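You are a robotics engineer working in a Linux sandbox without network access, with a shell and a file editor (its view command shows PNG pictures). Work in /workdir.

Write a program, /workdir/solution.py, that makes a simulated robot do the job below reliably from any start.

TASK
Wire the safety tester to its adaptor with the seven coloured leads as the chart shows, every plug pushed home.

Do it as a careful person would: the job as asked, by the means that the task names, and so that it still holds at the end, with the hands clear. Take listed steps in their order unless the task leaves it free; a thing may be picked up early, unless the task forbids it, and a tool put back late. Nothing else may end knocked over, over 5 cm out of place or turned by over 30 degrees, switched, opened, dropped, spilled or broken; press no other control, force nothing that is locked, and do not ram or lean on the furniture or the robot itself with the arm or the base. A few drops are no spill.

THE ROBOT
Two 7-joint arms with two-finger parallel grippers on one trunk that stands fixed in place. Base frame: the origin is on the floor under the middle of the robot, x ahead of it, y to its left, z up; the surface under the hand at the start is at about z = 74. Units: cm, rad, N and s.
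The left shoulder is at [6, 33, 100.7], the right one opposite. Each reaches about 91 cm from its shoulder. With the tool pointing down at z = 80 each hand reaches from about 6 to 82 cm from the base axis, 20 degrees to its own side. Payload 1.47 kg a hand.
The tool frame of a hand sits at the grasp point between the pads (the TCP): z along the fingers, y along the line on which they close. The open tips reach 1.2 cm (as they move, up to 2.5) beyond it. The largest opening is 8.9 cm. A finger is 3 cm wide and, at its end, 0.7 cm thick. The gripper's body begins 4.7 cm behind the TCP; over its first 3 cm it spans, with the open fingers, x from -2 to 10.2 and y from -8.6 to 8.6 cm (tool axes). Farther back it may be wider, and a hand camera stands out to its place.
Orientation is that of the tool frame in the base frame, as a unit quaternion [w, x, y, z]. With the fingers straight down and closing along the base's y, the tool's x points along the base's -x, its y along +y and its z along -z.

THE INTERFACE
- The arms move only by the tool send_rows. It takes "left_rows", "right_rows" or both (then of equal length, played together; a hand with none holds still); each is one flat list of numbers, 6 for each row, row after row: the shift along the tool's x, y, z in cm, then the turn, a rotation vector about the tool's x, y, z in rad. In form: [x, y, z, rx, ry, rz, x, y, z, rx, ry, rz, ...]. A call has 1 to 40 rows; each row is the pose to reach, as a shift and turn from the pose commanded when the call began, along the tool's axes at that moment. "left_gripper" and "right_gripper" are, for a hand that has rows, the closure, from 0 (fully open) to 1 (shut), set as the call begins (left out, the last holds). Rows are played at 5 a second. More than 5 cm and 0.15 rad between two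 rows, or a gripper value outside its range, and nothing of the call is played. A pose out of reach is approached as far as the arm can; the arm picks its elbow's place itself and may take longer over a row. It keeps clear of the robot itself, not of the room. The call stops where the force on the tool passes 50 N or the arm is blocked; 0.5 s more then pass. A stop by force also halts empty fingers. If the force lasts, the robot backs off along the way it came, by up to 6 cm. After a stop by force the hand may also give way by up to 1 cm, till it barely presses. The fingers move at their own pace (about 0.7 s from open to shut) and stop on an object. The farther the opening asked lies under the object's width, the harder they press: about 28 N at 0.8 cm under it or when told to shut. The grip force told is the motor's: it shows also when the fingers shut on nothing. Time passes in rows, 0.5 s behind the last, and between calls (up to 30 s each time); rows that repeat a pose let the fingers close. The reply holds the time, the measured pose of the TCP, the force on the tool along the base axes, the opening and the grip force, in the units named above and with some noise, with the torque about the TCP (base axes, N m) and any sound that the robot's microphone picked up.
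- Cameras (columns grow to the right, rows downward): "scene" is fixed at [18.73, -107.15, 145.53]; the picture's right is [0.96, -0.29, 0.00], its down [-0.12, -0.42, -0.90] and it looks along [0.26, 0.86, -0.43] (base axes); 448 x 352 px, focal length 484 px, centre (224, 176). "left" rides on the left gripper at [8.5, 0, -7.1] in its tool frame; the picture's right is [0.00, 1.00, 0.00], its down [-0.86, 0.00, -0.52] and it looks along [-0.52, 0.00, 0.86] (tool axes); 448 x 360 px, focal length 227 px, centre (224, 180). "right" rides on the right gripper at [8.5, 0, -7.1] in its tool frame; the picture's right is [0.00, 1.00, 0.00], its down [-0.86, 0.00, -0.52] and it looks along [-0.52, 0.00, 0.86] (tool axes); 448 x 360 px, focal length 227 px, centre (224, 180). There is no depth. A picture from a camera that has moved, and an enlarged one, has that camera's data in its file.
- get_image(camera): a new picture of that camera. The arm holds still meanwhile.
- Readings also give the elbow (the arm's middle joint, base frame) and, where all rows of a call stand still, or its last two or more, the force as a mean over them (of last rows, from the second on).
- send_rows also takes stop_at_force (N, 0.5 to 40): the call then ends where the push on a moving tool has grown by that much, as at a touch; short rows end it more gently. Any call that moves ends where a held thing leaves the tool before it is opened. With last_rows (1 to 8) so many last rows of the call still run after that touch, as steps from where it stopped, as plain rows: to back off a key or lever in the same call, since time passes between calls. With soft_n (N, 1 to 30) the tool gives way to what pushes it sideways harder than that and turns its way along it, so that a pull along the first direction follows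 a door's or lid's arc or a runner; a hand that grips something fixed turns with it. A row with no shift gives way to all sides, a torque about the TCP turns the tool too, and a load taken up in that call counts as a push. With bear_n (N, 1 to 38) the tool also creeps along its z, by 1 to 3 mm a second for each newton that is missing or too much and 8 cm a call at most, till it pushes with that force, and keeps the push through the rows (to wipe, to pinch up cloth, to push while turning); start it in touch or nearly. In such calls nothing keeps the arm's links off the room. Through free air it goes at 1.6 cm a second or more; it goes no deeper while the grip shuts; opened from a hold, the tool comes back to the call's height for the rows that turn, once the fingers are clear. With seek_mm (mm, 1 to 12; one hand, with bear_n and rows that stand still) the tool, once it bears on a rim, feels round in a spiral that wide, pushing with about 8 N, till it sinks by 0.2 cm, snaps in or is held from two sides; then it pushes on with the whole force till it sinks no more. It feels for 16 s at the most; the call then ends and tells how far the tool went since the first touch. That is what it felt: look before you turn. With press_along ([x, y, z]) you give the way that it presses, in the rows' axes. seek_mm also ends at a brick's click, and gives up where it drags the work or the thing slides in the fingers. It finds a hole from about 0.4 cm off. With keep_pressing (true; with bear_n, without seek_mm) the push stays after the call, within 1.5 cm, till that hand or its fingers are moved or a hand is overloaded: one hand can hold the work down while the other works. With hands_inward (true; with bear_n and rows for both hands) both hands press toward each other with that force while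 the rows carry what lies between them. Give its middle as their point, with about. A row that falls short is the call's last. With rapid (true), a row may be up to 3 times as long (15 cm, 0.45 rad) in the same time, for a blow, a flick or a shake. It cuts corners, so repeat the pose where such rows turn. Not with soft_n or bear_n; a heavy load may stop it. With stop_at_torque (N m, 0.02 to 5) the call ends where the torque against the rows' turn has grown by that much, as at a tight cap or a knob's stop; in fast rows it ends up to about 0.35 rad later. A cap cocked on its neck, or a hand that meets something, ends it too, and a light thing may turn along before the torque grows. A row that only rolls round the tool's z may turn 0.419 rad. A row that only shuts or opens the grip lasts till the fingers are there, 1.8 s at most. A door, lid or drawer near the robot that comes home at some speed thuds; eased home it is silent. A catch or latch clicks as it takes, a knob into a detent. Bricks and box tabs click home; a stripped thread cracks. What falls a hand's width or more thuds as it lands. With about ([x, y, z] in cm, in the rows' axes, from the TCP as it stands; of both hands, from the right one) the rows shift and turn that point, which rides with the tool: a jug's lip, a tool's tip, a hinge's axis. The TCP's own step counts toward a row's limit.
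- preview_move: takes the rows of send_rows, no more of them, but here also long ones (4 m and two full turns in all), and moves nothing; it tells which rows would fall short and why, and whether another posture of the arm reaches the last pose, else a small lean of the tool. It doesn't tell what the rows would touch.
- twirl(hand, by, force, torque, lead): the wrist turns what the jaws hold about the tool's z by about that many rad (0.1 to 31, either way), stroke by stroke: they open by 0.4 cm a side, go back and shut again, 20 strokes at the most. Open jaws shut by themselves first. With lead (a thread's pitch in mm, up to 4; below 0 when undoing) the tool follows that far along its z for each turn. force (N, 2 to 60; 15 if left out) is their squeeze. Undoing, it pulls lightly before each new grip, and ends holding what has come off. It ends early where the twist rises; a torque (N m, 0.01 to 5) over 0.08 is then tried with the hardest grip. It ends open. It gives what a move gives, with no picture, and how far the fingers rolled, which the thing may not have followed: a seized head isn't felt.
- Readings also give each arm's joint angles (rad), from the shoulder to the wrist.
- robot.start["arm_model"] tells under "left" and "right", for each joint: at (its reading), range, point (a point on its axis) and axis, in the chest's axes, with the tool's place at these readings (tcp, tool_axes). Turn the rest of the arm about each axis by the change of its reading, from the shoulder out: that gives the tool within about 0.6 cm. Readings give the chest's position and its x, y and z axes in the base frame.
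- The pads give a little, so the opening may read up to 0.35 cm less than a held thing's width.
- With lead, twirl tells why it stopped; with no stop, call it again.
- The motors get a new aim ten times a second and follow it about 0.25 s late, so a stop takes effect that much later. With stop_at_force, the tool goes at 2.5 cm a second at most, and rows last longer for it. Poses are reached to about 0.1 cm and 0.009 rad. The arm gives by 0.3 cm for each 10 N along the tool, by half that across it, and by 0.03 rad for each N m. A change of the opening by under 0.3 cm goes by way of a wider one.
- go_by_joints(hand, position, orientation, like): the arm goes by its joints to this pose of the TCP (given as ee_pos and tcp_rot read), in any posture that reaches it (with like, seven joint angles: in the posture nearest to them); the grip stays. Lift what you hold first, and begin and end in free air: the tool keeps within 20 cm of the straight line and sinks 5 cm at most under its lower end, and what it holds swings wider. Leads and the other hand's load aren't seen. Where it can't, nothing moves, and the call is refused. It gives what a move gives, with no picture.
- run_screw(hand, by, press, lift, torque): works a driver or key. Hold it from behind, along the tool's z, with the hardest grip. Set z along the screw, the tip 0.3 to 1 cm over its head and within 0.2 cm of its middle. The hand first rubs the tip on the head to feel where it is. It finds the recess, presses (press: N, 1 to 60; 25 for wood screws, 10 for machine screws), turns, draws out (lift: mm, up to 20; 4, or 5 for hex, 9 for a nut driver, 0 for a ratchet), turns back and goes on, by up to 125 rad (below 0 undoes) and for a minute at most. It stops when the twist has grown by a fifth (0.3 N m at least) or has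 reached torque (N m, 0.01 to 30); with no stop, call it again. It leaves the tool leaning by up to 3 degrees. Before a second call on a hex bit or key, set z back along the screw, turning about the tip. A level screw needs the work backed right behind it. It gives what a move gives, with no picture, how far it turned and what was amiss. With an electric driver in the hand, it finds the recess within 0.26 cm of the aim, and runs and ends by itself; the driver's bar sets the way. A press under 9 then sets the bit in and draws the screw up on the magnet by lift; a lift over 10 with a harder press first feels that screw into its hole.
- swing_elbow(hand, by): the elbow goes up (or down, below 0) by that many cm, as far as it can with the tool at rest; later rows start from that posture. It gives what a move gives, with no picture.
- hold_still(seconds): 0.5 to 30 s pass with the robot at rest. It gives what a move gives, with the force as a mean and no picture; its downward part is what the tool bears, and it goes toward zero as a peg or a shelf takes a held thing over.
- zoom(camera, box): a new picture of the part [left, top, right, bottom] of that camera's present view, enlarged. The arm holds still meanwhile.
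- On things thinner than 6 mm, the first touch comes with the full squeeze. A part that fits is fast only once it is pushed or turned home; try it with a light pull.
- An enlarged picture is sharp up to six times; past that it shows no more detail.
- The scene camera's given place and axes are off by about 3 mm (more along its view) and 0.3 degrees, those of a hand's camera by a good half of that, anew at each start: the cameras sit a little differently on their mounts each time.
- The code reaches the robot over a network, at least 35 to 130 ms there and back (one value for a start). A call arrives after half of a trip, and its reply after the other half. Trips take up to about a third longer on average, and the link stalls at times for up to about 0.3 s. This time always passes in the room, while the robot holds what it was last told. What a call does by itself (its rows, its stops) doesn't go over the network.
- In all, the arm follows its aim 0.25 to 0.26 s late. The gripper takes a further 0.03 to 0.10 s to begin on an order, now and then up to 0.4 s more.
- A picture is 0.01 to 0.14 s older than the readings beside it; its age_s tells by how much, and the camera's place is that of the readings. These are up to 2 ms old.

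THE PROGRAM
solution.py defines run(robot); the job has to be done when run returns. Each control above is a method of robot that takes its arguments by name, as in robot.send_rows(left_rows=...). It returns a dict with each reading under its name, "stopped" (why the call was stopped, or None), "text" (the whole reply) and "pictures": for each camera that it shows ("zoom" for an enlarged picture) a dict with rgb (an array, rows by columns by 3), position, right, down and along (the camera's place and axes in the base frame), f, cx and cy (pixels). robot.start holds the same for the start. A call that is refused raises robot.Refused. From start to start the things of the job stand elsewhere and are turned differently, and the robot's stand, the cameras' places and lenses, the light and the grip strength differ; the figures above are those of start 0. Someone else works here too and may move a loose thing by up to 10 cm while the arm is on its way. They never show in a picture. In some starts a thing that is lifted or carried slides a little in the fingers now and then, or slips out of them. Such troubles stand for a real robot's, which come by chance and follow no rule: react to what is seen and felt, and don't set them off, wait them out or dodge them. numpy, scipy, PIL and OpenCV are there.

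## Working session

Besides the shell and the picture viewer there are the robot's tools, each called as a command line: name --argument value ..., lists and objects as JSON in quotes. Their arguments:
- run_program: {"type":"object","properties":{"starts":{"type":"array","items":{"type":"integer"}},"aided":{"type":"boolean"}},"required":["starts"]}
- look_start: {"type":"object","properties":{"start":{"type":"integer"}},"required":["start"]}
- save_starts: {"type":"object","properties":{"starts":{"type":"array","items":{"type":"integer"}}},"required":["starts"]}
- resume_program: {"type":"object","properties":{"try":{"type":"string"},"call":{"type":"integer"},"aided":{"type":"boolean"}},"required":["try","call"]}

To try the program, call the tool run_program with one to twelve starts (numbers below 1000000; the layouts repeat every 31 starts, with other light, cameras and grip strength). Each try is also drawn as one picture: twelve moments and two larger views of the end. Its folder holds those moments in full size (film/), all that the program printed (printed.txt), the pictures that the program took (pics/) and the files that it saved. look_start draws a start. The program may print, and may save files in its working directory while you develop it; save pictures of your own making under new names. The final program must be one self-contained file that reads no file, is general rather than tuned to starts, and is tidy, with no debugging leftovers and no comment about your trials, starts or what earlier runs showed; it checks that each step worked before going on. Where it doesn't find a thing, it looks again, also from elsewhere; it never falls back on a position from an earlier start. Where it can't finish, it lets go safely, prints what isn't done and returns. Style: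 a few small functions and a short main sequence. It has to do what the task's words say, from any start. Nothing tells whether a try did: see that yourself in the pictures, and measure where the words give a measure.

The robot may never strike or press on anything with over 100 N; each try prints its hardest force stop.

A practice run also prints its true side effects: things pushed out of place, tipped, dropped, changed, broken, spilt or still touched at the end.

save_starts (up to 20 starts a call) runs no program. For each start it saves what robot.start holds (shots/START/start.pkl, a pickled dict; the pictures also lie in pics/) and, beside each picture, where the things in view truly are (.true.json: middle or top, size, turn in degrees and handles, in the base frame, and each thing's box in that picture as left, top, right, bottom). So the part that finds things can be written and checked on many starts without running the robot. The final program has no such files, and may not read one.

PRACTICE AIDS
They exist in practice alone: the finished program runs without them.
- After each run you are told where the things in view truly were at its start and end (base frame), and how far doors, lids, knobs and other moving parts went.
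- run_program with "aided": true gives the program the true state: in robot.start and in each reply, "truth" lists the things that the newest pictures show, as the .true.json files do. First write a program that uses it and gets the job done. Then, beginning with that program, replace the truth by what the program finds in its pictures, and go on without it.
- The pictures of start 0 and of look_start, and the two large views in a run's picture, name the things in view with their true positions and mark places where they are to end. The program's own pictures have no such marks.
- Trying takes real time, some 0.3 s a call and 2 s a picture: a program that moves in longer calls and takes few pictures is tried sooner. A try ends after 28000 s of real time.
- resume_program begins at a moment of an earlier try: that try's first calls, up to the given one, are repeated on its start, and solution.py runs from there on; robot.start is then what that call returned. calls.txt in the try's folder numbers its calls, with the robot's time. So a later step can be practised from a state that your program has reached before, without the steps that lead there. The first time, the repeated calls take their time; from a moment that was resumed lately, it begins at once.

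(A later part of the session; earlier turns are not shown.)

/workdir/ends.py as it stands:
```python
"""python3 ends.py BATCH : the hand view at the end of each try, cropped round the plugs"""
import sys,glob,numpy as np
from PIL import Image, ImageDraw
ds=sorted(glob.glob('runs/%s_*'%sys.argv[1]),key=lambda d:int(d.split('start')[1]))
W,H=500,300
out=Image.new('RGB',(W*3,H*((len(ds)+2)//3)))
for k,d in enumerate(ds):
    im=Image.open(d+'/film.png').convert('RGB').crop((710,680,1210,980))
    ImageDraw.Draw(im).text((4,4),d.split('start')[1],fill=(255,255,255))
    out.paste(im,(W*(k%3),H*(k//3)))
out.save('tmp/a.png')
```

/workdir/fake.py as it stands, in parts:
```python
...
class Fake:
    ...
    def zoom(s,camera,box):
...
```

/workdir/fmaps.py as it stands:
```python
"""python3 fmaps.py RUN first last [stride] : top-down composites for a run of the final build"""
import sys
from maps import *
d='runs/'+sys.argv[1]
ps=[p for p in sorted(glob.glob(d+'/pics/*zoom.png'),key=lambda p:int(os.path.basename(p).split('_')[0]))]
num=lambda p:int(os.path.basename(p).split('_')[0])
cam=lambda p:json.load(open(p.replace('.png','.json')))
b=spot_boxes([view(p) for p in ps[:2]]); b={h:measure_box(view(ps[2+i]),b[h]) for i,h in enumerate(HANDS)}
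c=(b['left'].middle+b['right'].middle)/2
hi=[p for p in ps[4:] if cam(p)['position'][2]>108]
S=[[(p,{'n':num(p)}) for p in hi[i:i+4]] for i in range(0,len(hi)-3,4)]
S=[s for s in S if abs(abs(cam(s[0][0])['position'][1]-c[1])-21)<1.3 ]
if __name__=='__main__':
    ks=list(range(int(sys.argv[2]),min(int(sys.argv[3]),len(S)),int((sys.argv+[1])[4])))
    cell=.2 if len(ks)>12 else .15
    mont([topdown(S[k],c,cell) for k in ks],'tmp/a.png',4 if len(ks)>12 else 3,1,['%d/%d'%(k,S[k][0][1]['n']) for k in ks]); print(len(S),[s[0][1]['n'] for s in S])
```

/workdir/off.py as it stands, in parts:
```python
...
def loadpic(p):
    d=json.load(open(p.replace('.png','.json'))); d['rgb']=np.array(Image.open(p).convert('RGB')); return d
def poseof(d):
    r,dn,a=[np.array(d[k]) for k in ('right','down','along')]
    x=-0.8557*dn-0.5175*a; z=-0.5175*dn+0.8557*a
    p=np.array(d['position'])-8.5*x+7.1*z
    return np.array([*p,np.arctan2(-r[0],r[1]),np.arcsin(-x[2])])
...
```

run_program --starts '[167,168,169,170,171,172,173,174,175,176,177,178]'

```text
start 167: the program ran to its end; ended at 1000 s after 618 calls; force stops 0; side effects: none; picture: runs/041_start167/film.png
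truly, at the start (base frame, cm): brown test lead middle [41.1, -10.1, 74.3]; brown test plug middle [53.2, -3.7, 74.6], turned -73.0 degrees; brown test plug middle [54.6, -8.8, 74.6], turned -76.0 degrees; blue test lead middle [39.8, -42.5, 74.2]; blue test plug middle [52.2, -37.0, 74.6], turned -77.0 degrees; blue test plug middle [53.4, -42.1, 74.6], turned -77.0 degrees; green test lead middle [43.9, 21.1, 74.2]; green test plug middle [57.1, 18.0, 74.6], turned -115.0 degrees; green test plug middle [54.9, 13.2, 74.6], turned -115.0 degrees; red test lead middle [46.7, -21.1, 74.2]; red test plug middle [60.1, -23.7, 74.6], turned -113.0 degrees; red test plug middle [58.0, -28.5, 74.6], turned -113.0 degrees; black test lead middle [45.6, 36.3, 74.2]; black test plug middle [58.2, 31.0, 74.6], turned -124.0 degrees; black test plug middle [55.3, 26.7, 74.6], turned -124.0 degrees; yellow test lead middle [37.2, -18.5, 74.4]
truly, at the end (base frame, cm): brown test lead middle [52.9, -0.1, 75.9]; brown test plug middle [63.6, 15.4, 78.5], turned -89.0 degrees; brown test plug middle [63.6, -14.2, 78.5], turned -90.0 degrees; blue test lead middle [51.2, 1.7, 76.4]; blue test plug middle [63.6, 12.6, 78.5], turned -90.0 degrees; blue test plug middle [63.6, -8.6, 78.5], turned -90.0 degrees; green test lead middle [53.0, -3.7, 76.2]; green test plug middle [63.6, 9.8, 78.5], turned -90.0 degrees; green test plug middle [63.6, -19.8, 78.5], turned -90.0 degrees; red test lead middle [52.0, -3.0, 76.8]; red test plug middle [63.6, 7.0, 78.5], turned -137.0 degrees; red test plug middle [63.6, -11.4, 78.5], turned -91.0 degrees; black test lead middle [53.9, -8.3, 76.2]; black test plug middle [63.6, 4.2, 78.5], turned -90.0 degrees; black test plug middle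 [63.6, -25.4, 78.5], turned -90.0 degrees; yellow test lead middle [52.2, -8.6, 76.8]
All fourteen plugs are home.

start 168: the program ran to its end; ended at 1021 s after 581 calls; force stops 0; side effects: none; picture: runs/041_start168/film.png
truly, at the start (base frame, cm): brown test lead middle [42.7, 5.6, 74.2]; brown test plug middle [55.7, 4.7, 74.6], turned -104.0 degrees; brown test plug middle [55.5, -0.6, 74.6], turned -110.0 degrees; blue test lead middle [52.1, -37.0, 74.2]; blue test plug middle [65.3, -33.6, 74.6], turned -87.0 degrees; blue test plug middle [65.6, -38.8, 74.6], turned -87.0 degrees; green test lead middle [61.8, 25.9, 74.4]; green test plug middle [70.8, 36.6, 74.6], turned -69.0 degrees; green test plug middle [72.7, 31.7, 74.6], turned -69.0 degrees; red test lead middle [41.5, -12.5, 74.3]; red test plug middle [54.4, -17.4, 74.6], turned -120.0 degrees; red test plug middle [51.4, -21.5, 74.6], turned -124.0 degrees; black test lead middle [50.8, 37.5, 74.2]; black test plug middle [63.7, 33.2, 74.6], turned -120.0 degrees; black test plug middle [61.2, 28.6, 74.6], turned -120.0 degrees; yellow test lead middle [39.7, -10.5, 74.4]
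truly, at the end (base frame, cm): brown test lead middle [57.7, 5.9, 76.0]; brown test plug middle [68.6, 20.4, 78.5], turned -90.0 degrees; brown test plug middle [68.6, -9.2, 78.5], turned -89.0 degrees; blue test lead middle [56.3, 6.1, 76.4]; blue test plug middle [68.6, 17.6, 78.5], turned -89.0 degrees; blue test plug middle [68.6, -3.6, 78.5], turned -90.0 degrees; green test lead middle [58.8, -0.7, 77.1]; green test plug middle [68.6, 14.8, 78.5], turned -89.0 degrees; green test plug middle [68.6, -14.8, 78.5], turned -69.0 degrees; red test lead middle [58.3, 2.0, 76.7]; red test plug middle [68.6, 12.0, 78.5], turned -89.0 degrees; red test plug middle [68.6, -6.4, 78.5], turned -16.0 degrees; black test lead middle [57.6, -5.3, 76.7]; black test plug middle [68.6, 9.2, 78.5], turned -90.0 degrees; black test plug middle [68.6, -20.4, 78.5], turned -91.0 degrees; yellow test lead middle [57.6, 0.5, 75.5]
All fourteen plugs are home.

start 169: the program ran to its end; ended at 1052 s after 632 calls; force stops 0; side effects: none; picture: runs/041_start169/film.png
truly, at the start (base frame, cm): brown test lead middle [40.6, 3.6, 74.2]; brown test plug middle [54.2, 3.2, 74.6], turned -103.0 degrees; brown test plug middle [53.0, -1.9, 74.6], turned -103.0 degrees; blue test lead middle [43.9, -32.9, 74.2]; blue test plug middle [57.4, -34.3, 74.6], turned -107.0 degrees; blue test plug middle [55.9, -39.3, 74.6], turned -107.0 degrees; green test lead middle [39.3, 14.6, 74.3]; green test plug middle [51.0, 21.8, 74.6], turned -69.0 degrees; green test plug middle [52.6, 16.9, 74.6], turned -75.0 degrees; red test lead middle [40.9, -16.5, 74.4]; red test plug middle [53.4, -22.0, 74.6], turned -126.0 degrees; red test plug middle [50.4, -26.2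, 74.6], turned -126.0 degrees; black test lead middle [48.1, 35.5, 74.2]; black test plug middle [61.0, 31.1, 74.6], turned -120.0 degrees; black test plug middle [58.4, 26.5, 74.6], turned -120.0 degrees; yellow test lead middle [46.0, -11.9, 74.2]
truly, at the end (base frame, cm): brown test lead middle [52.8, 5.6, 76.0]; brown test plug middle [63.6, 20.4, 78.5], turned -90.0 degrees; brown test plug middle [63.6, -9.2, 78.5], turned -89.0 degrees; blue test lead middle [51.3, 6.7, 76.2]; blue test plug middle [63.6, 17.6, 78.5], turned -90.0 degrees; blue test plug middle [63.6, -3.6, 78.5], turned -90.0 degrees; green test lead middle [52.7, 0.1, 76.3]; green test plug middle [63.6, 14.8, 78.5], turned -89.0 degrees; green test plug middle [63.6, -14.8, 78.5], turned -90.0 degrees; red test lead middle [51.0, 2.8, 76.1]; red test plug middle [63.6, 12.0, 78.5], turned -90.0 degrees; red test plug middle [63.6, -6.4, 78.5], turned -90.0 degrees; black test lead middle [52.6, -5.4, 76.5]; black test plug middle [63.6, 9.2, 78.5], turned -90.0 degrees; black test plug middle [63.6, -20.4, 78.5], turned -90.0 degrees; yellow test lead middle [51.1, -2.6, 75.7]
All fourteen plugs are home.

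start 170: the program ran to its end; ended at 1802 s after 1049 calls; force stops 1, the hardest at 55 N; side effects: none; picture: runs/041_start170/film.png
truly, at the start (base frame, cm): brown test lead middle [48.5, -10.6, 74.3]; brown test plug middle [61.5, -14.7, 74.6], turned -119.0 degrees; brown test plug middle [59.1, -19.2, 74.6], turned -118.0 degrees; blue test lead middle [54.3, -45.8, 74.2]; blue test plug middle [67.6, -48.1, 74.6], turned -111.0 degrees; blue test plug middle [65.8, -53.0, 74.6], turned -111.0 degrees; green test lead middle [47.0, 8.1, 74.2]; green test plug middle [60.5, 7.3, 74.6], turned -104.0 degrees; green test plug middle [59.3, 2.2, 74.6], turned -104.0 degrees; red test lead middle [40.5, -35.9, 74.2]; red test plug middle [53.3, -31.3, 74.6], turned -81.0 degrees; red test plug middle [54.1, -36.5, 74.6], turned -81.0 degrees; black test lead middle [37.9, 6.7, 74.2]; black test plug middle [50.4, 12.1, 74.6], turned -76.0 degrees; black test plug middle [51.1, 8.6, 74.6], turned -75.0 degrees; yellow test lead middle [48.6, -26.5, 74.2]
truly, at the end (base frame, cm): brown test lead middle [58.8, -10.4, 75.8]; brown test plug middle [68.6, 5.4, 78.5], turned -90.0 degrees; brown test plug middle [68.6, -24.2, 78.4], turned -90.0 degrees; blue test lead middle [56.4, -8.9, 76.1]; blue test plug middle [68.6, 2.6, 78.5], turned -90.0 degrees; blue test plug middle [68.6, -18.6, 78.5], turned -90.0 degrees; green test lead middle [57.7, -15.2, 76.5]; green test plug middle [68.6, -0.2, 78.5], turned -89.0 degrees; green test plug middle [68.6, -29.8, 78.5], turned -91.0 degrees; red test lead middle [56.7, -14.5, 75.9]; red test plug middle [68.6, -3.0, 78.5], turned -90.0 degrees; red test plug middle [68.6,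 -21.4, 78.5], turned -90.0 degrees; black test lead middle [58.1, -19.3, 76.9]; black test plug middle [68.6, -5.8, 78.5], turned 45.0 degrees; black test plug middle [68.6, -35.4, 78.5], turned 90.0 degrees; yellow test lead middle [56.1, -17.8, 75.8]
All fourteen plugs are home.

start 171: the program ran to its end; ended at 1173 s after 694 calls; force stops 0; side effects: none; picture: runs/041_start171/film.png
truly, at the start (base frame, cm): brown test lead middle [41.3, -10.0, 74.2]; brown test plug middle [54.5, -13.1, 74.6], turned -114.0 degrees; brown test plug middle [52.4, -17.8, 74.6], turned -114.0 degrees; blue test lead middle [33.7, -51.8, 74.2]; blue test plug middle [44.6, -43.7, 74.6], turned -64.0 degrees; blue test plug middle [46.8, -48.4, 74.6], turned -65.0 degrees; green test lead middle [44.1, 1.7, 74.4]; green test plug middle [56.8, 7.2, 74.6], turned -77.0 degrees; green test plug middle [57.5, 1.9, 74.6], turned -76.0 degrees; red test lead middle [46.7, -42.3, 74.2]; red test plug middle [58.4, -35.3, 74.6], turned -70.0 degrees; red test plug middle [60.2, -40.2, 74.6], turned -70.0 degrees; black test lead middle [35.8, 7.7, 74.2]; black test plug middle [48.8, 11.6, 74.6], turned -84.0 degrees; black test plug middle [49.3, 6.5, 74.6], turned -83.0 degrees; yellow test lead middle [37.5, -21.9, 74.2]
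truly, at the end (base frame, cm): brown test lead middle [52.7, -9.3, 76.0]; brown test plug middle [63.6, 5.4, 78.5], turned -90.0 degrees; brown test plug middle [63.6, -24.2, 78.5], turned -89.0 degrees; blue test lead middle [51.5, -9.9, 76.6]; blue test plug middle [63.6, 2.6, 78.5], turned -90.0 degrees; blue test plug middle [63.6, -18.6, 78.5], turned -90.0 degrees; green test lead middle [52.6, -15.1, 76.4]; green test plug middle [63.6, -0.2, 78.5], turned -90.0 degrees; green test plug middle [63.6, -29.8, 78.5], turned -90.0 degrees; red test lead middle [51.0, -12.1, 75.9]; red test plug middle [63.6, -3.0, 78.5], turned -89.0 degrees; red test plug middle [63.6, -21.4, 78.5], turned -89.0 degrees; black test lead middle [52.5, -20.6, 76.8]; black test plug middle [63.6, -5.8, 78.5], turned -90.0 degrees; black test plug middle [63.6, -35.4, 78.5], turned -90.0 degrees; yellow test lead middle [51.2, -17.5, 75.7]
All fourteen plugs are home.

start 172: the program ran to its end; ended at 1403 s after 811 calls; force stops 0; side effects: none; picture: runs/041_start172/film.png
truly, at the start (base frame, cm): brown test lead middle [46.9, -11.6, 74.3]; brown test plug middle [59.9, -7.9, 74.6], turned -77.0 degrees; brown test plug middle [60.4, -13.0, 74.6], turned -89.0 degrees; blue test lead middle [54.9, -41.0, 74.2]; blue test plug middle [68.4, -42.6, 74.6], turned -108.0 degrees; blue test plug middle [66.9, -47.5, 74.6], turned -108.0 degrees; green test lead middle [52.1, 19.1, 74.2]; green test plug middle [65.3, 15.8, 74.6], turned -115.0 degrees; green test plug middle [63.1, 11.1, 74.6], turned -115.0 degrees; red test lead middle [49.0, -27.0, 74.3]; red test plug middle [61.9, -29.3, 74.6], turned -110.0 degrees; red test plug middle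 [61.0, -34.5, 74.6], turned -111.0 degrees; black test lead middle [42.6, 26.4, 74.3]; black test plug middle [55.9, 23.7, 74.6], turned -113.0 degrees; black test plug middle [53.9, 18.9, 74.6], turned -113.0 degrees; yellow test lead middle [42.7, -18.5, 74.3]
truly, at the end (base frame, cm): brown test lead middle [58.2, -4.4, 76.0]; brown test plug middle [68.6, 10.4, 78.5], turned -90.0 degrees; brown test plug middle [68.6, -19.2, 78.5], turned -90.0 degrees; blue test lead middle [56.6, -5.1, 76.3]; blue test plug middle [68.6, 7.5, 78.5], turned -89.0 degrees; blue test plug middle [68.6, -13.6, 78.5], turned -90.0 degrees; green test lead middle [58.2, -8.1, 76.4]; green test plug middle [68.6, 4.8, 78.5], turned -90.0 degrees; green test plug middle [68.6, -24.8, 78.5], turned -90.0 degrees; red test lead middle [58.6, -10.4, 76.6]; red test plug middle [68.6, 1.9, 78.5], turned 91.0 degrees; red test plug middle [68.6, -16.5, 78.5], turned 93.0 degrees; black test lead middle [57.8, -14.8, 76.5]; black test plug middle [68.6, -0.8, 78.5], turned -90.0 degrees; black test plug middle [68.6, -30.4, 78.5], turned -90.0 degrees; yellow test lead middle [56.6, -11.4, 75.6]
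All fourteen plugs are home.

start 173: the program ran to its end; ended at 1076 s after 593 calls; force stops 0; side effects: none; picture: runs/041_start173/film.png
truly, at the start (base frame, cm): brown test lead middle [45.2, -4.7, 74.3]; brown test plug middle [58.9, -4.3, 74.6], turned -97.0 degrees; brown test plug middle [58.0, -9.1, 74.6], turned -100.0 degrees; blue test lead middle [62.8, -34.3, 74.2]; blue test plug middle [75.7, -38.5, 74.6], turned -119.0 degrees; blue test plug middle [73.2, -43.1, 74.6], turned -119.0 degrees; green test lead middle [48.5, 10.5, 74.2]; green test plug middle [58.8, 19.4, 74.6], turned -59.0 degrees; green test plug middle [61.4, 14.9, 74.6], turned -62.0 degrees; red test lead middle [35.9, -13.5, 74.0]; red test plug middle [49.1, -10.3, 74.6], turned -87.0 degrees; red test plug middle [49.3, -15.5, 74.6], turned -87.0 degrees; black test lead middle [54.5, 24.4, 74.2]; black test plug middle [67.3, 28.9, 74.6], turned -82.0 degrees; black test plug middle [68.1, 23.7, 74.6], turned -82.0 degrees; yellow test lead middle [44.0, -14.6, 74.3]
truly, at the end (base frame, cm): brown test lead middle [57.8, 0.5, 75.9]; brown test plug middle [68.6, 15.4, 78.5], turned -90.0 degrees; brown test plug middle [68.6, -14.2, 78.5], turned -90.0 degrees; blue test lead middle [56.4, 1.3, 76.4]; blue test plug middle [68.6, 12.6, 78.5], turned -159.0 degrees; blue test plug middle [68.6, -8.6, 78.5], turned -90.0 degrees; green test lead middle [57.6, -5.0, 76.3]; green test plug middle [68.6, 9.8, 78.5], turned -89.0 degrees; green test plug middle [68.6, -19.8, 78.5], turned -90.0 degrees; red test lead middle [56.1, -1.9, 75.8]; red test plug middle [68.6, 7.0, 78.5], turned -90.0 degrees; red test plug middle [68.6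, -11.4, 78.5], turned -90.0 degrees; black test lead middle [57.6, -10.5, 76.4]; black test plug middle [68.6, 4.2, 78.5], turned -90.0 degrees; black test plug middle [68.6, -25.4, 78.5], turned -90.0 degrees; yellow test lead middle [56.0, -8.7, 76.3]
All fourteen plugs are home.

start 174: the program did not end by itself; ended at 112 s after 84 calls; force stops 0; side effects: the physics blew up; iron stand is still touched; clamp ring is still touched; clamp ring is still touched; st brown lead is still touched; st yellow lead is still touched; picture: runs/041_start174/film.png
truly, at the start (base frame, cm): brown test lead middle [46.5, 0.2, 74.2]; brown test plug middle [59.3, 4.8, 74.6], turned -81.0 degrees; brown test plug middle [60.1, -0.4, 74.6], turned -81.0 degrees; blue test lead middle [47.6, -32.1, 74.2]; blue test plug middle [60.8, -28.8, 74.6], turned -87.0 degrees; blue test plug middle [61.1, -34.0, 74.6], turned -87.0 degrees; green test lead middle [43.4, 25.6, 74.3]; green test plug middle [56.9, 26.8, 74.6], turned -93.0 degrees; green test plug middle [56.5, 21.6, 74.6], turned -96.0 degrees; red test lead middle [44.3, -15.0, 74.2]; red test plug middle [57.3, -19.1, 74.6], turned -118.0 degrees; red test plug middle [54.8, -23.7, 74.6], turned -118.0 degrees; black test lead middle [40.7, 28.2, 74.3]; black test plug middle [51.9, 35.9, 74.6], turned -66.0 degrees; black test plug middle [53.8, 31.2, 74.6], turned -69.0 degrees; yellow test lead middle [45.4, -2.4, 74.2]

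start 175: the program ran to its end; ended at 1009 s after 636 calls; force stops 0; side effects: none; picture: runs/041_start175/film.png
truly, at the start (base frame, cm): brown test lead middle [34.5, -4.0, 74.2]; brown test plug middle [47.7, -6.8, 74.6], turned -112.0 degrees; brown test plug middle [45.8, -11.6, 74.6], turned -113.0 degrees; blue test lead middle [43.1, -35.6, 74.3]; blue test plug middle [55.3, -41.8, 74.6], turned -128.0 degrees; blue test plug middle [52.1, -45.9, 74.6], turned -126.0 degrees; green test lead middle [34.8, 16.1, 74.3]; green test plug middle [48.0, 12.9, 74.6], turned -114.0 degrees; green test plug middle [45.9, 8.1, 74.6], turned -116.0 degrees; red test lead middle [41.9, -35.7, 74.4]; red test plug middle [54.8, -30.8, 74.6], turned -82.0 degrees; red test plug middle [55.5, -36.0, 74.6], turned -81.0 degrees; black test lead middle [34.2, 23.5, 74.2]; black test plug middle [47.7, 22.2, 74.6], turned -105.0 degrees; black test plug middle [46.2, 17.3, 74.6], turned -109.0 degrees; yellow test lead middle [43.1, -16.0, 74.2]
truly, at the end (base frame, cm): brown test lead middle [47.8, -4.4, 75.8]; brown test plug middle [58.6, 10.4, 78.5], turned -89.0 degrees; brown test plug middle [58.6, -19.2, 78.5], turned -89.0 degrees; blue test lead middle [49.7, -2.4, 77.6]; blue test plug middle [58.6, 7.5, 78.5], turned 93.0 degrees; blue test plug middle [58.6, -13.6, 78.5], turned -91.0 degrees; green test lead middle [47.8, -10.3, 76.6]; green test plug middle [58.6, 4.7, 78.5], turned -89.0 degrees; green test plug middle [58.6, -24.8, 78.5], turned -90.0 degrees; red test lead middle [48.0, -3.1, 75.8]; red test plug middle [58.6, 2.0, 78.5], turned -90.0 degrees; red test plug middle [58.6, -16.4, 78.5], turned -90.0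 degrees; black test lead middle [47.4, -15.7, 77.1]; black test plug middle [58.6, -0.9, 78.5], turned -89.0 degrees; black test plug middle [58.6, -30.4, 78.5], turned -90.0 degrees; yellow test lead middle [48.0, -14.2, 76.0]
All fourteen plugs are home.

start 176: the program ran to its end; ended at 1022 s after 624 calls; force stops 0; side effects: none; picture: runs/041_start176/film.png
truly, at the start (base frame, cm): brown test lead middle [42.1, -12.5, 74.3]; brown test plug middle [51.6, -2.8, 74.6], turned -57.0 degrees; brown test plug middle [54.6, -7.0, 74.6], turned -55.0 degrees; blue test lead middle [38.9, -38.1, 74.4]; blue test plug middle [52.3, -37.3, 74.6], turned -95.0 degrees; blue test plug middle [52.0, -42.6, 74.6], turned -95.0 degrees; green test lead middle [39.2, 14.8, 74.3]; green test plug middle [52.2, 19.3, 74.6], turned -82.0 degrees; green test plug middle [52.7, 14.0, 74.6], turned -81.0 degrees; red test lead middle [38.3, -30.3, 74.2]; red test plug middle [50.0, -23.7, 74.6], turned -70.0 degrees; red test plug middle [51.9, -28.4, 74.6], turned -80.0 degrees; black test lead middle [29.8, 23.1, 74.2]; black test plug middle [42.9, 27.0, 74.6], turned -85.0 degrees; black test plug middle [43.4, 21.8, 74.6], turned -85.0 degrees; yellow test lead middle [37.8, -8.9, 74.3]
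truly, at the end (base frame, cm): brown test lead middle [48.3, 0.2, 76.1]; brown test plug middle [58.6, 15.4, 78.5], turned -90.0 degrees; brown test plug middle [58.6, -14.2, 78.5], turned 92.0 degrees; blue test lead middle [46.3, 1.3, 76.4]; blue test plug middle [58.6, 12.6, 78.5], turned -89.0 degrees; blue test plug middle [58.6, -8.6, 78.5], turned -90.0 degrees; green test lead middle [48.6, -4.9, 77.3]; green test plug middle [58.6, 9.8, 78.5], turned 90.0 degrees; green test plug middle [58.6, -19.8, 78.5], turned 94.0 degrees; red test lead middle [46.0, -2.1, 75.9]; red test plug middle [58.6, 7.0, 78.5], turned -90.0 degrees; red test plug middle [58.6, -11.4, 78.5], turned -90.0 degrees; black test lead middle [47.6, -10.2, 76.9]; black test plug middle [58.6, 4.2, 78.5], turned -90.0 degrees; black test plug middle [58.6, -25.4, 78.5], turned -90.0 degrees; yellow test lead middle [46.7, -8.1, 76.2]
All fourteen plugs are home.

start 177: the program ran to its end; ended at 1125 s after 646 calls; force stops 0; side effects: none; picture: runs/041_start177/film.png
truly, at the start (base frame, cm): brown test lead middle [41.4, -6.4, 74.4]; brown test plug middle [55.5, -5.4, 74.6], turned -98.0 degrees; brown test plug middle [54.0, -9.8, 74.6], turned -92.0 degrees; blue test lead middle [54.3, -52.0, 74.2]; blue test plug middle [66.5, -45.8, 74.6], turned -74.0 degrees; blue test plug middle [67.9, -50.8, 74.6], turned -74.0 degrees; green test lead middle [45.2, 11.1, 74.2]; green test plug middle [58.7, 12.5, 74.6], turned -95.0 degrees; green test plug middle [58.3, 7.3, 74.6], turned -95.0 degrees; red test lead middle [45.4, -38.5, 74.2]; red test plug middle [56.2, -30.2, 74.6], turned -63.0 degrees; red test plug middle [58.5, -34.8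, 74.6], turned -63.0 degrees; black test lead middle [51.6, 22.6, 74.2]; black test plug middle [64.7, 26.3, 74.6], turned -85.0 degrees; black test plug middle [65.1, 21.1, 74.6], turned -85.0 degrees; yellow test lead middle [50.9, -14.3, 74.2]
truly, at the end (base frame, cm): brown test lead middle [58.1, -5.5, 76.0]; brown test plug middle [68.6, 10.4, 78.5], turned -89.0 degrees; brown test plug middle [68.6, -19.2, 78.5], turned -90.0 degrees; blue test lead middle [56.2, -3.4, 76.4]; blue test plug middle [68.6, 7.6, 78.5], turned -90.0 degrees; blue test plug middle [68.6, -13.6, 78.5], turned -90.0 degrees; green test lead middle [57.6, -9.9, 76.5]; green test plug middle [68.6, 4.8, 78.5], turned -90.0 degrees; green test plug middle [68.6, -24.8, 78.5], turned -90.0 degrees; red test lead middle [55.9, -7.3, 76.2]; red test plug middle [68.6, 2.0, 78.5], turned -90.0 degrees; red test plug middle [68.6, -16.4, 78.5], turned -91.0 degrees; black test lead middle [58.0, -13.5, 77.0]; black test plug middle [68.6, -0.8, 78.5], turned -90.0 degrees; black test plug middle [68.6, -30.4, 78.5], turned -90.0 degrees; yellow test lead middle [56.4, -14.5, 75.8]
All fourteen plugs are home.

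start 178: the program ran to its end; ended at 954 s after 583 calls; force stops 0; side effects: none; picture: runs/041_start178/film.png
truly, at the start (base frame, cm): brown test lead middle [33.1, 0.3, 74.3]; brown test plug middle [45.8, 7.4, 74.6], turned -69.0 degrees; brown test plug middle [45.6, 1.8, 74.6], turned -65.0 degrees; blue test lead middle [47.8, -26.1, 74.2]; blue test plug middle [61.3, -27.9, 74.6], turned -109.0 degrees; blue test plug middle [59.6, -32.8, 74.6], turned -109.0 degrees; green test lead middle [39.8, 18.3, 74.3]; green test plug middle [49.6, 27.6, 74.6], turned -62.0 degrees; green test plug middle [52.5, 23.3, 74.6], turned -58.0 degrees; red test lead middle [27.9, -16.3, 74.1]; red test plug middle [40.7, -11.8, 74.6], turned -82.0 degrees; red test plug middle [41.5, -16.9, 74.6], turned -82.0 degrees; black test lead middle [34.6, 43.5, 74.2]; black test plug middle [48.1, 41.5, 74.6], turned -109.0 degrees; black test plug middle [46.4, 36.6, 74.6], turned -109.0 degrees; yellow test lead middle [36.5, -7.2, 74.2]
truly, at the end (base frame, cm): brown test lead middle [48.0, 10.6, 75.7]; brown test plug middle [58.6, 25.4, 78.5], turned -90.0 degrees; brown test plug middle [58.6, -4.2, 78.5], turned -90.0 degrees; blue test lead middle [46.3, 11.1, 76.4]; blue test plug middle [58.6, 22.6, 78.5], turned -90.0 degrees; blue test plug middle [58.6, 1.4, 78.5], turned -90.0 degrees; green test lead middle [50.5, 4.5, 76.7]; green test plug middle [58.6, 19.8, 78.5], turned -90.0 degrees; green test plug middle [58.6, -9.8, 78.5], turned -90.0 degrees; red test lead middle [45.9, 7.8, 76.3]; red test plug middle [58.6, 17.0, 78.5], turned -89.0 degrees; red test plug middle [58.6, -1.4, 78.5], turned -90.0 degrees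; black test lead middle [47.7, -0.5, 76.1]; black test plug middle [58.6, 14.1, 78.5], turned -89.0 degrees; black test plug middle [58.6, -15.4, 78.5], turned -90.0 degrees; yellow test lead middle [46.0, 1.9, 76.1]
All fourteen plugs are home.
```

```bash
cd /workdir && cmp solution.py final_v11.py && cmp solution.py runs/041_start178/solution.py && echo same && python3 ends.py 041
```

```text
same
```

View /workdir/tmp/a.png

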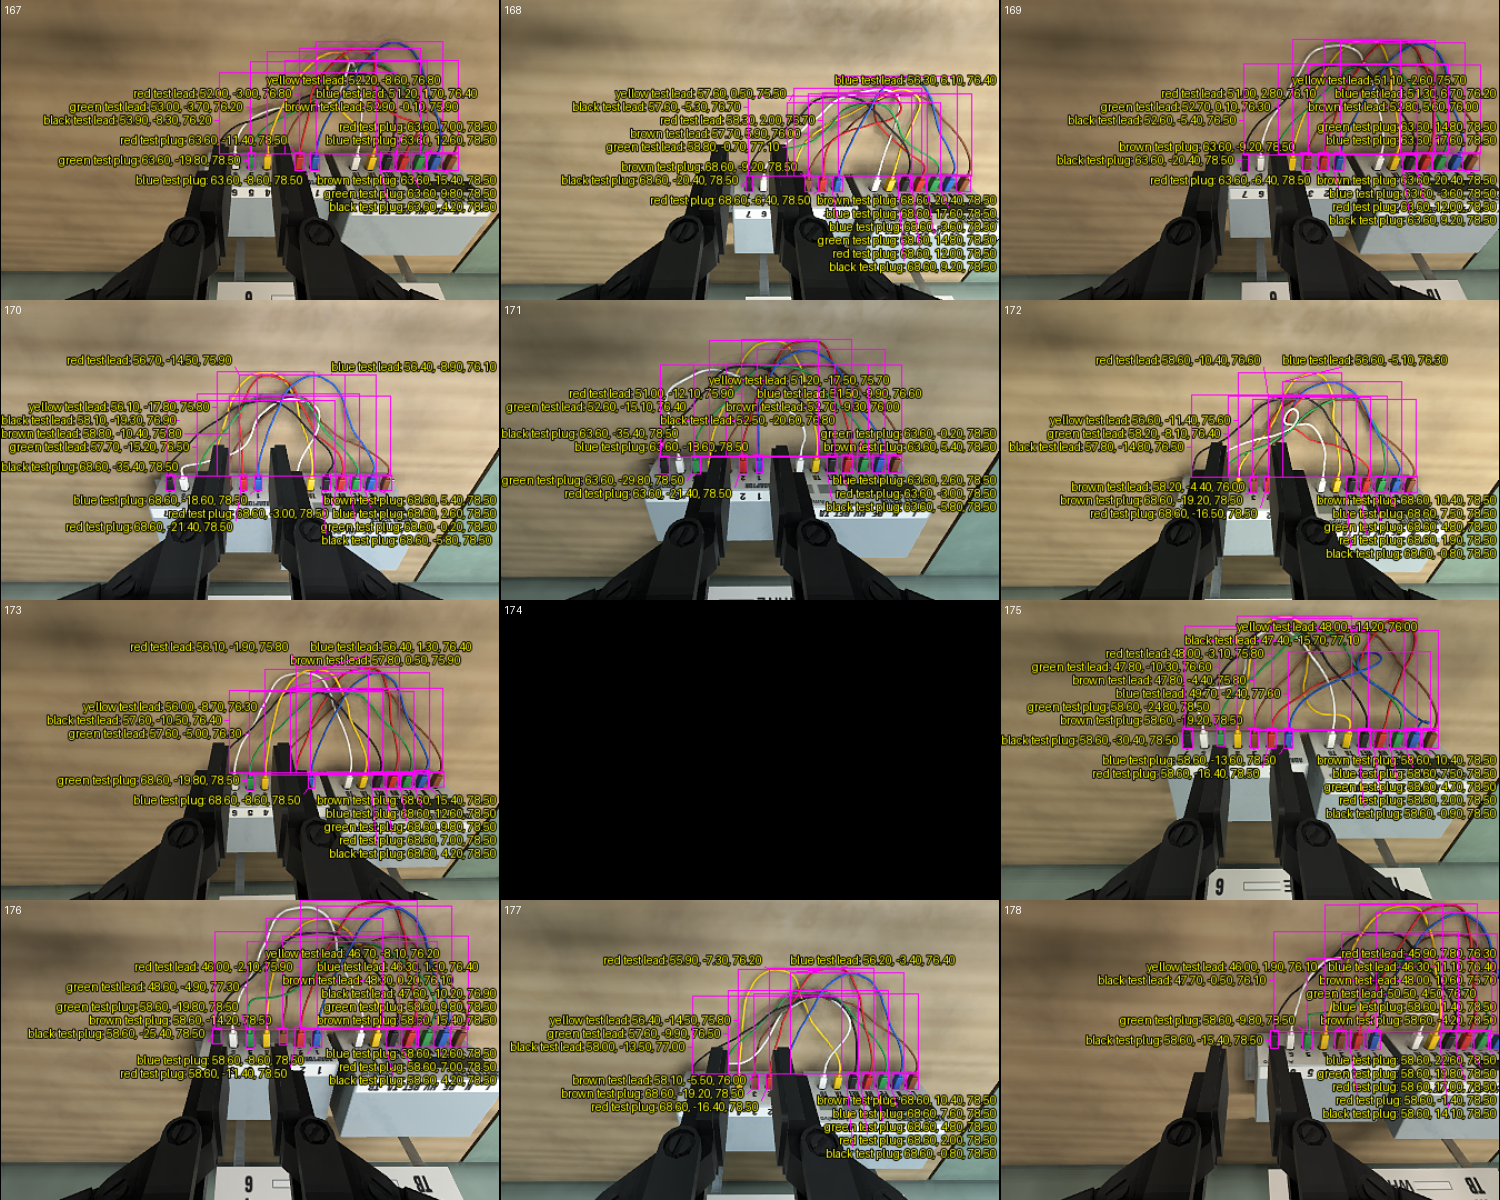

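```bash
cd /workdir && python3 fmaps.py 041_start170 14 60 2; cp tmp/a.png tmp/a170.png; tail -9 runs/041_start174/calls.txt; cat runs/041_start174/printed.txt | tail -3; python3 - <<'E'
from off import *
ps=sorted(glob.glob('runs/041_start174/pics/*zoom.png'),key=lambda p:int(os.path.basename(p).split('_')[0]))
print(ps[-1], poseof(loadpic(ps[-1])))
a=Image.open(ps[-1]).convert('RGB'); b=Image.open('tmp/a170.png').convert('RGB')
o=Image.new('RGB',(b.width,b.height+a.height)); o.paste(b,(0,0)); o.paste(a,(0,b.height)); o.save('tmp/a.png'); print(o.size)
E
```

```text
42 [12, 33, 55, 75, 95, 115, 134, 152, 170, 191, 216, 234, 251, 269, 286, 304, 324, 342, 360, 378, 396, 414, 432, 449, 466, 484, 503, 523, 545, 569, 685, 710, 734, 758, 783, 880, 898, 915, 934, 952, 968, 987]
76 104.6 s zoom
77 104.6 s zoom
78 104.7 s zoom
79 104.7 s zoom
80 108.5 s send_rows
81 108.5 s zoom
82 110.5 s send_rows
83 112.1 s send_rows
84 112.5 s send_rows
runs/041_start174/pics/098_zoom.png [54.77 -9.65 86.73 -0.39  0.  ]
(1720, 1140)
```

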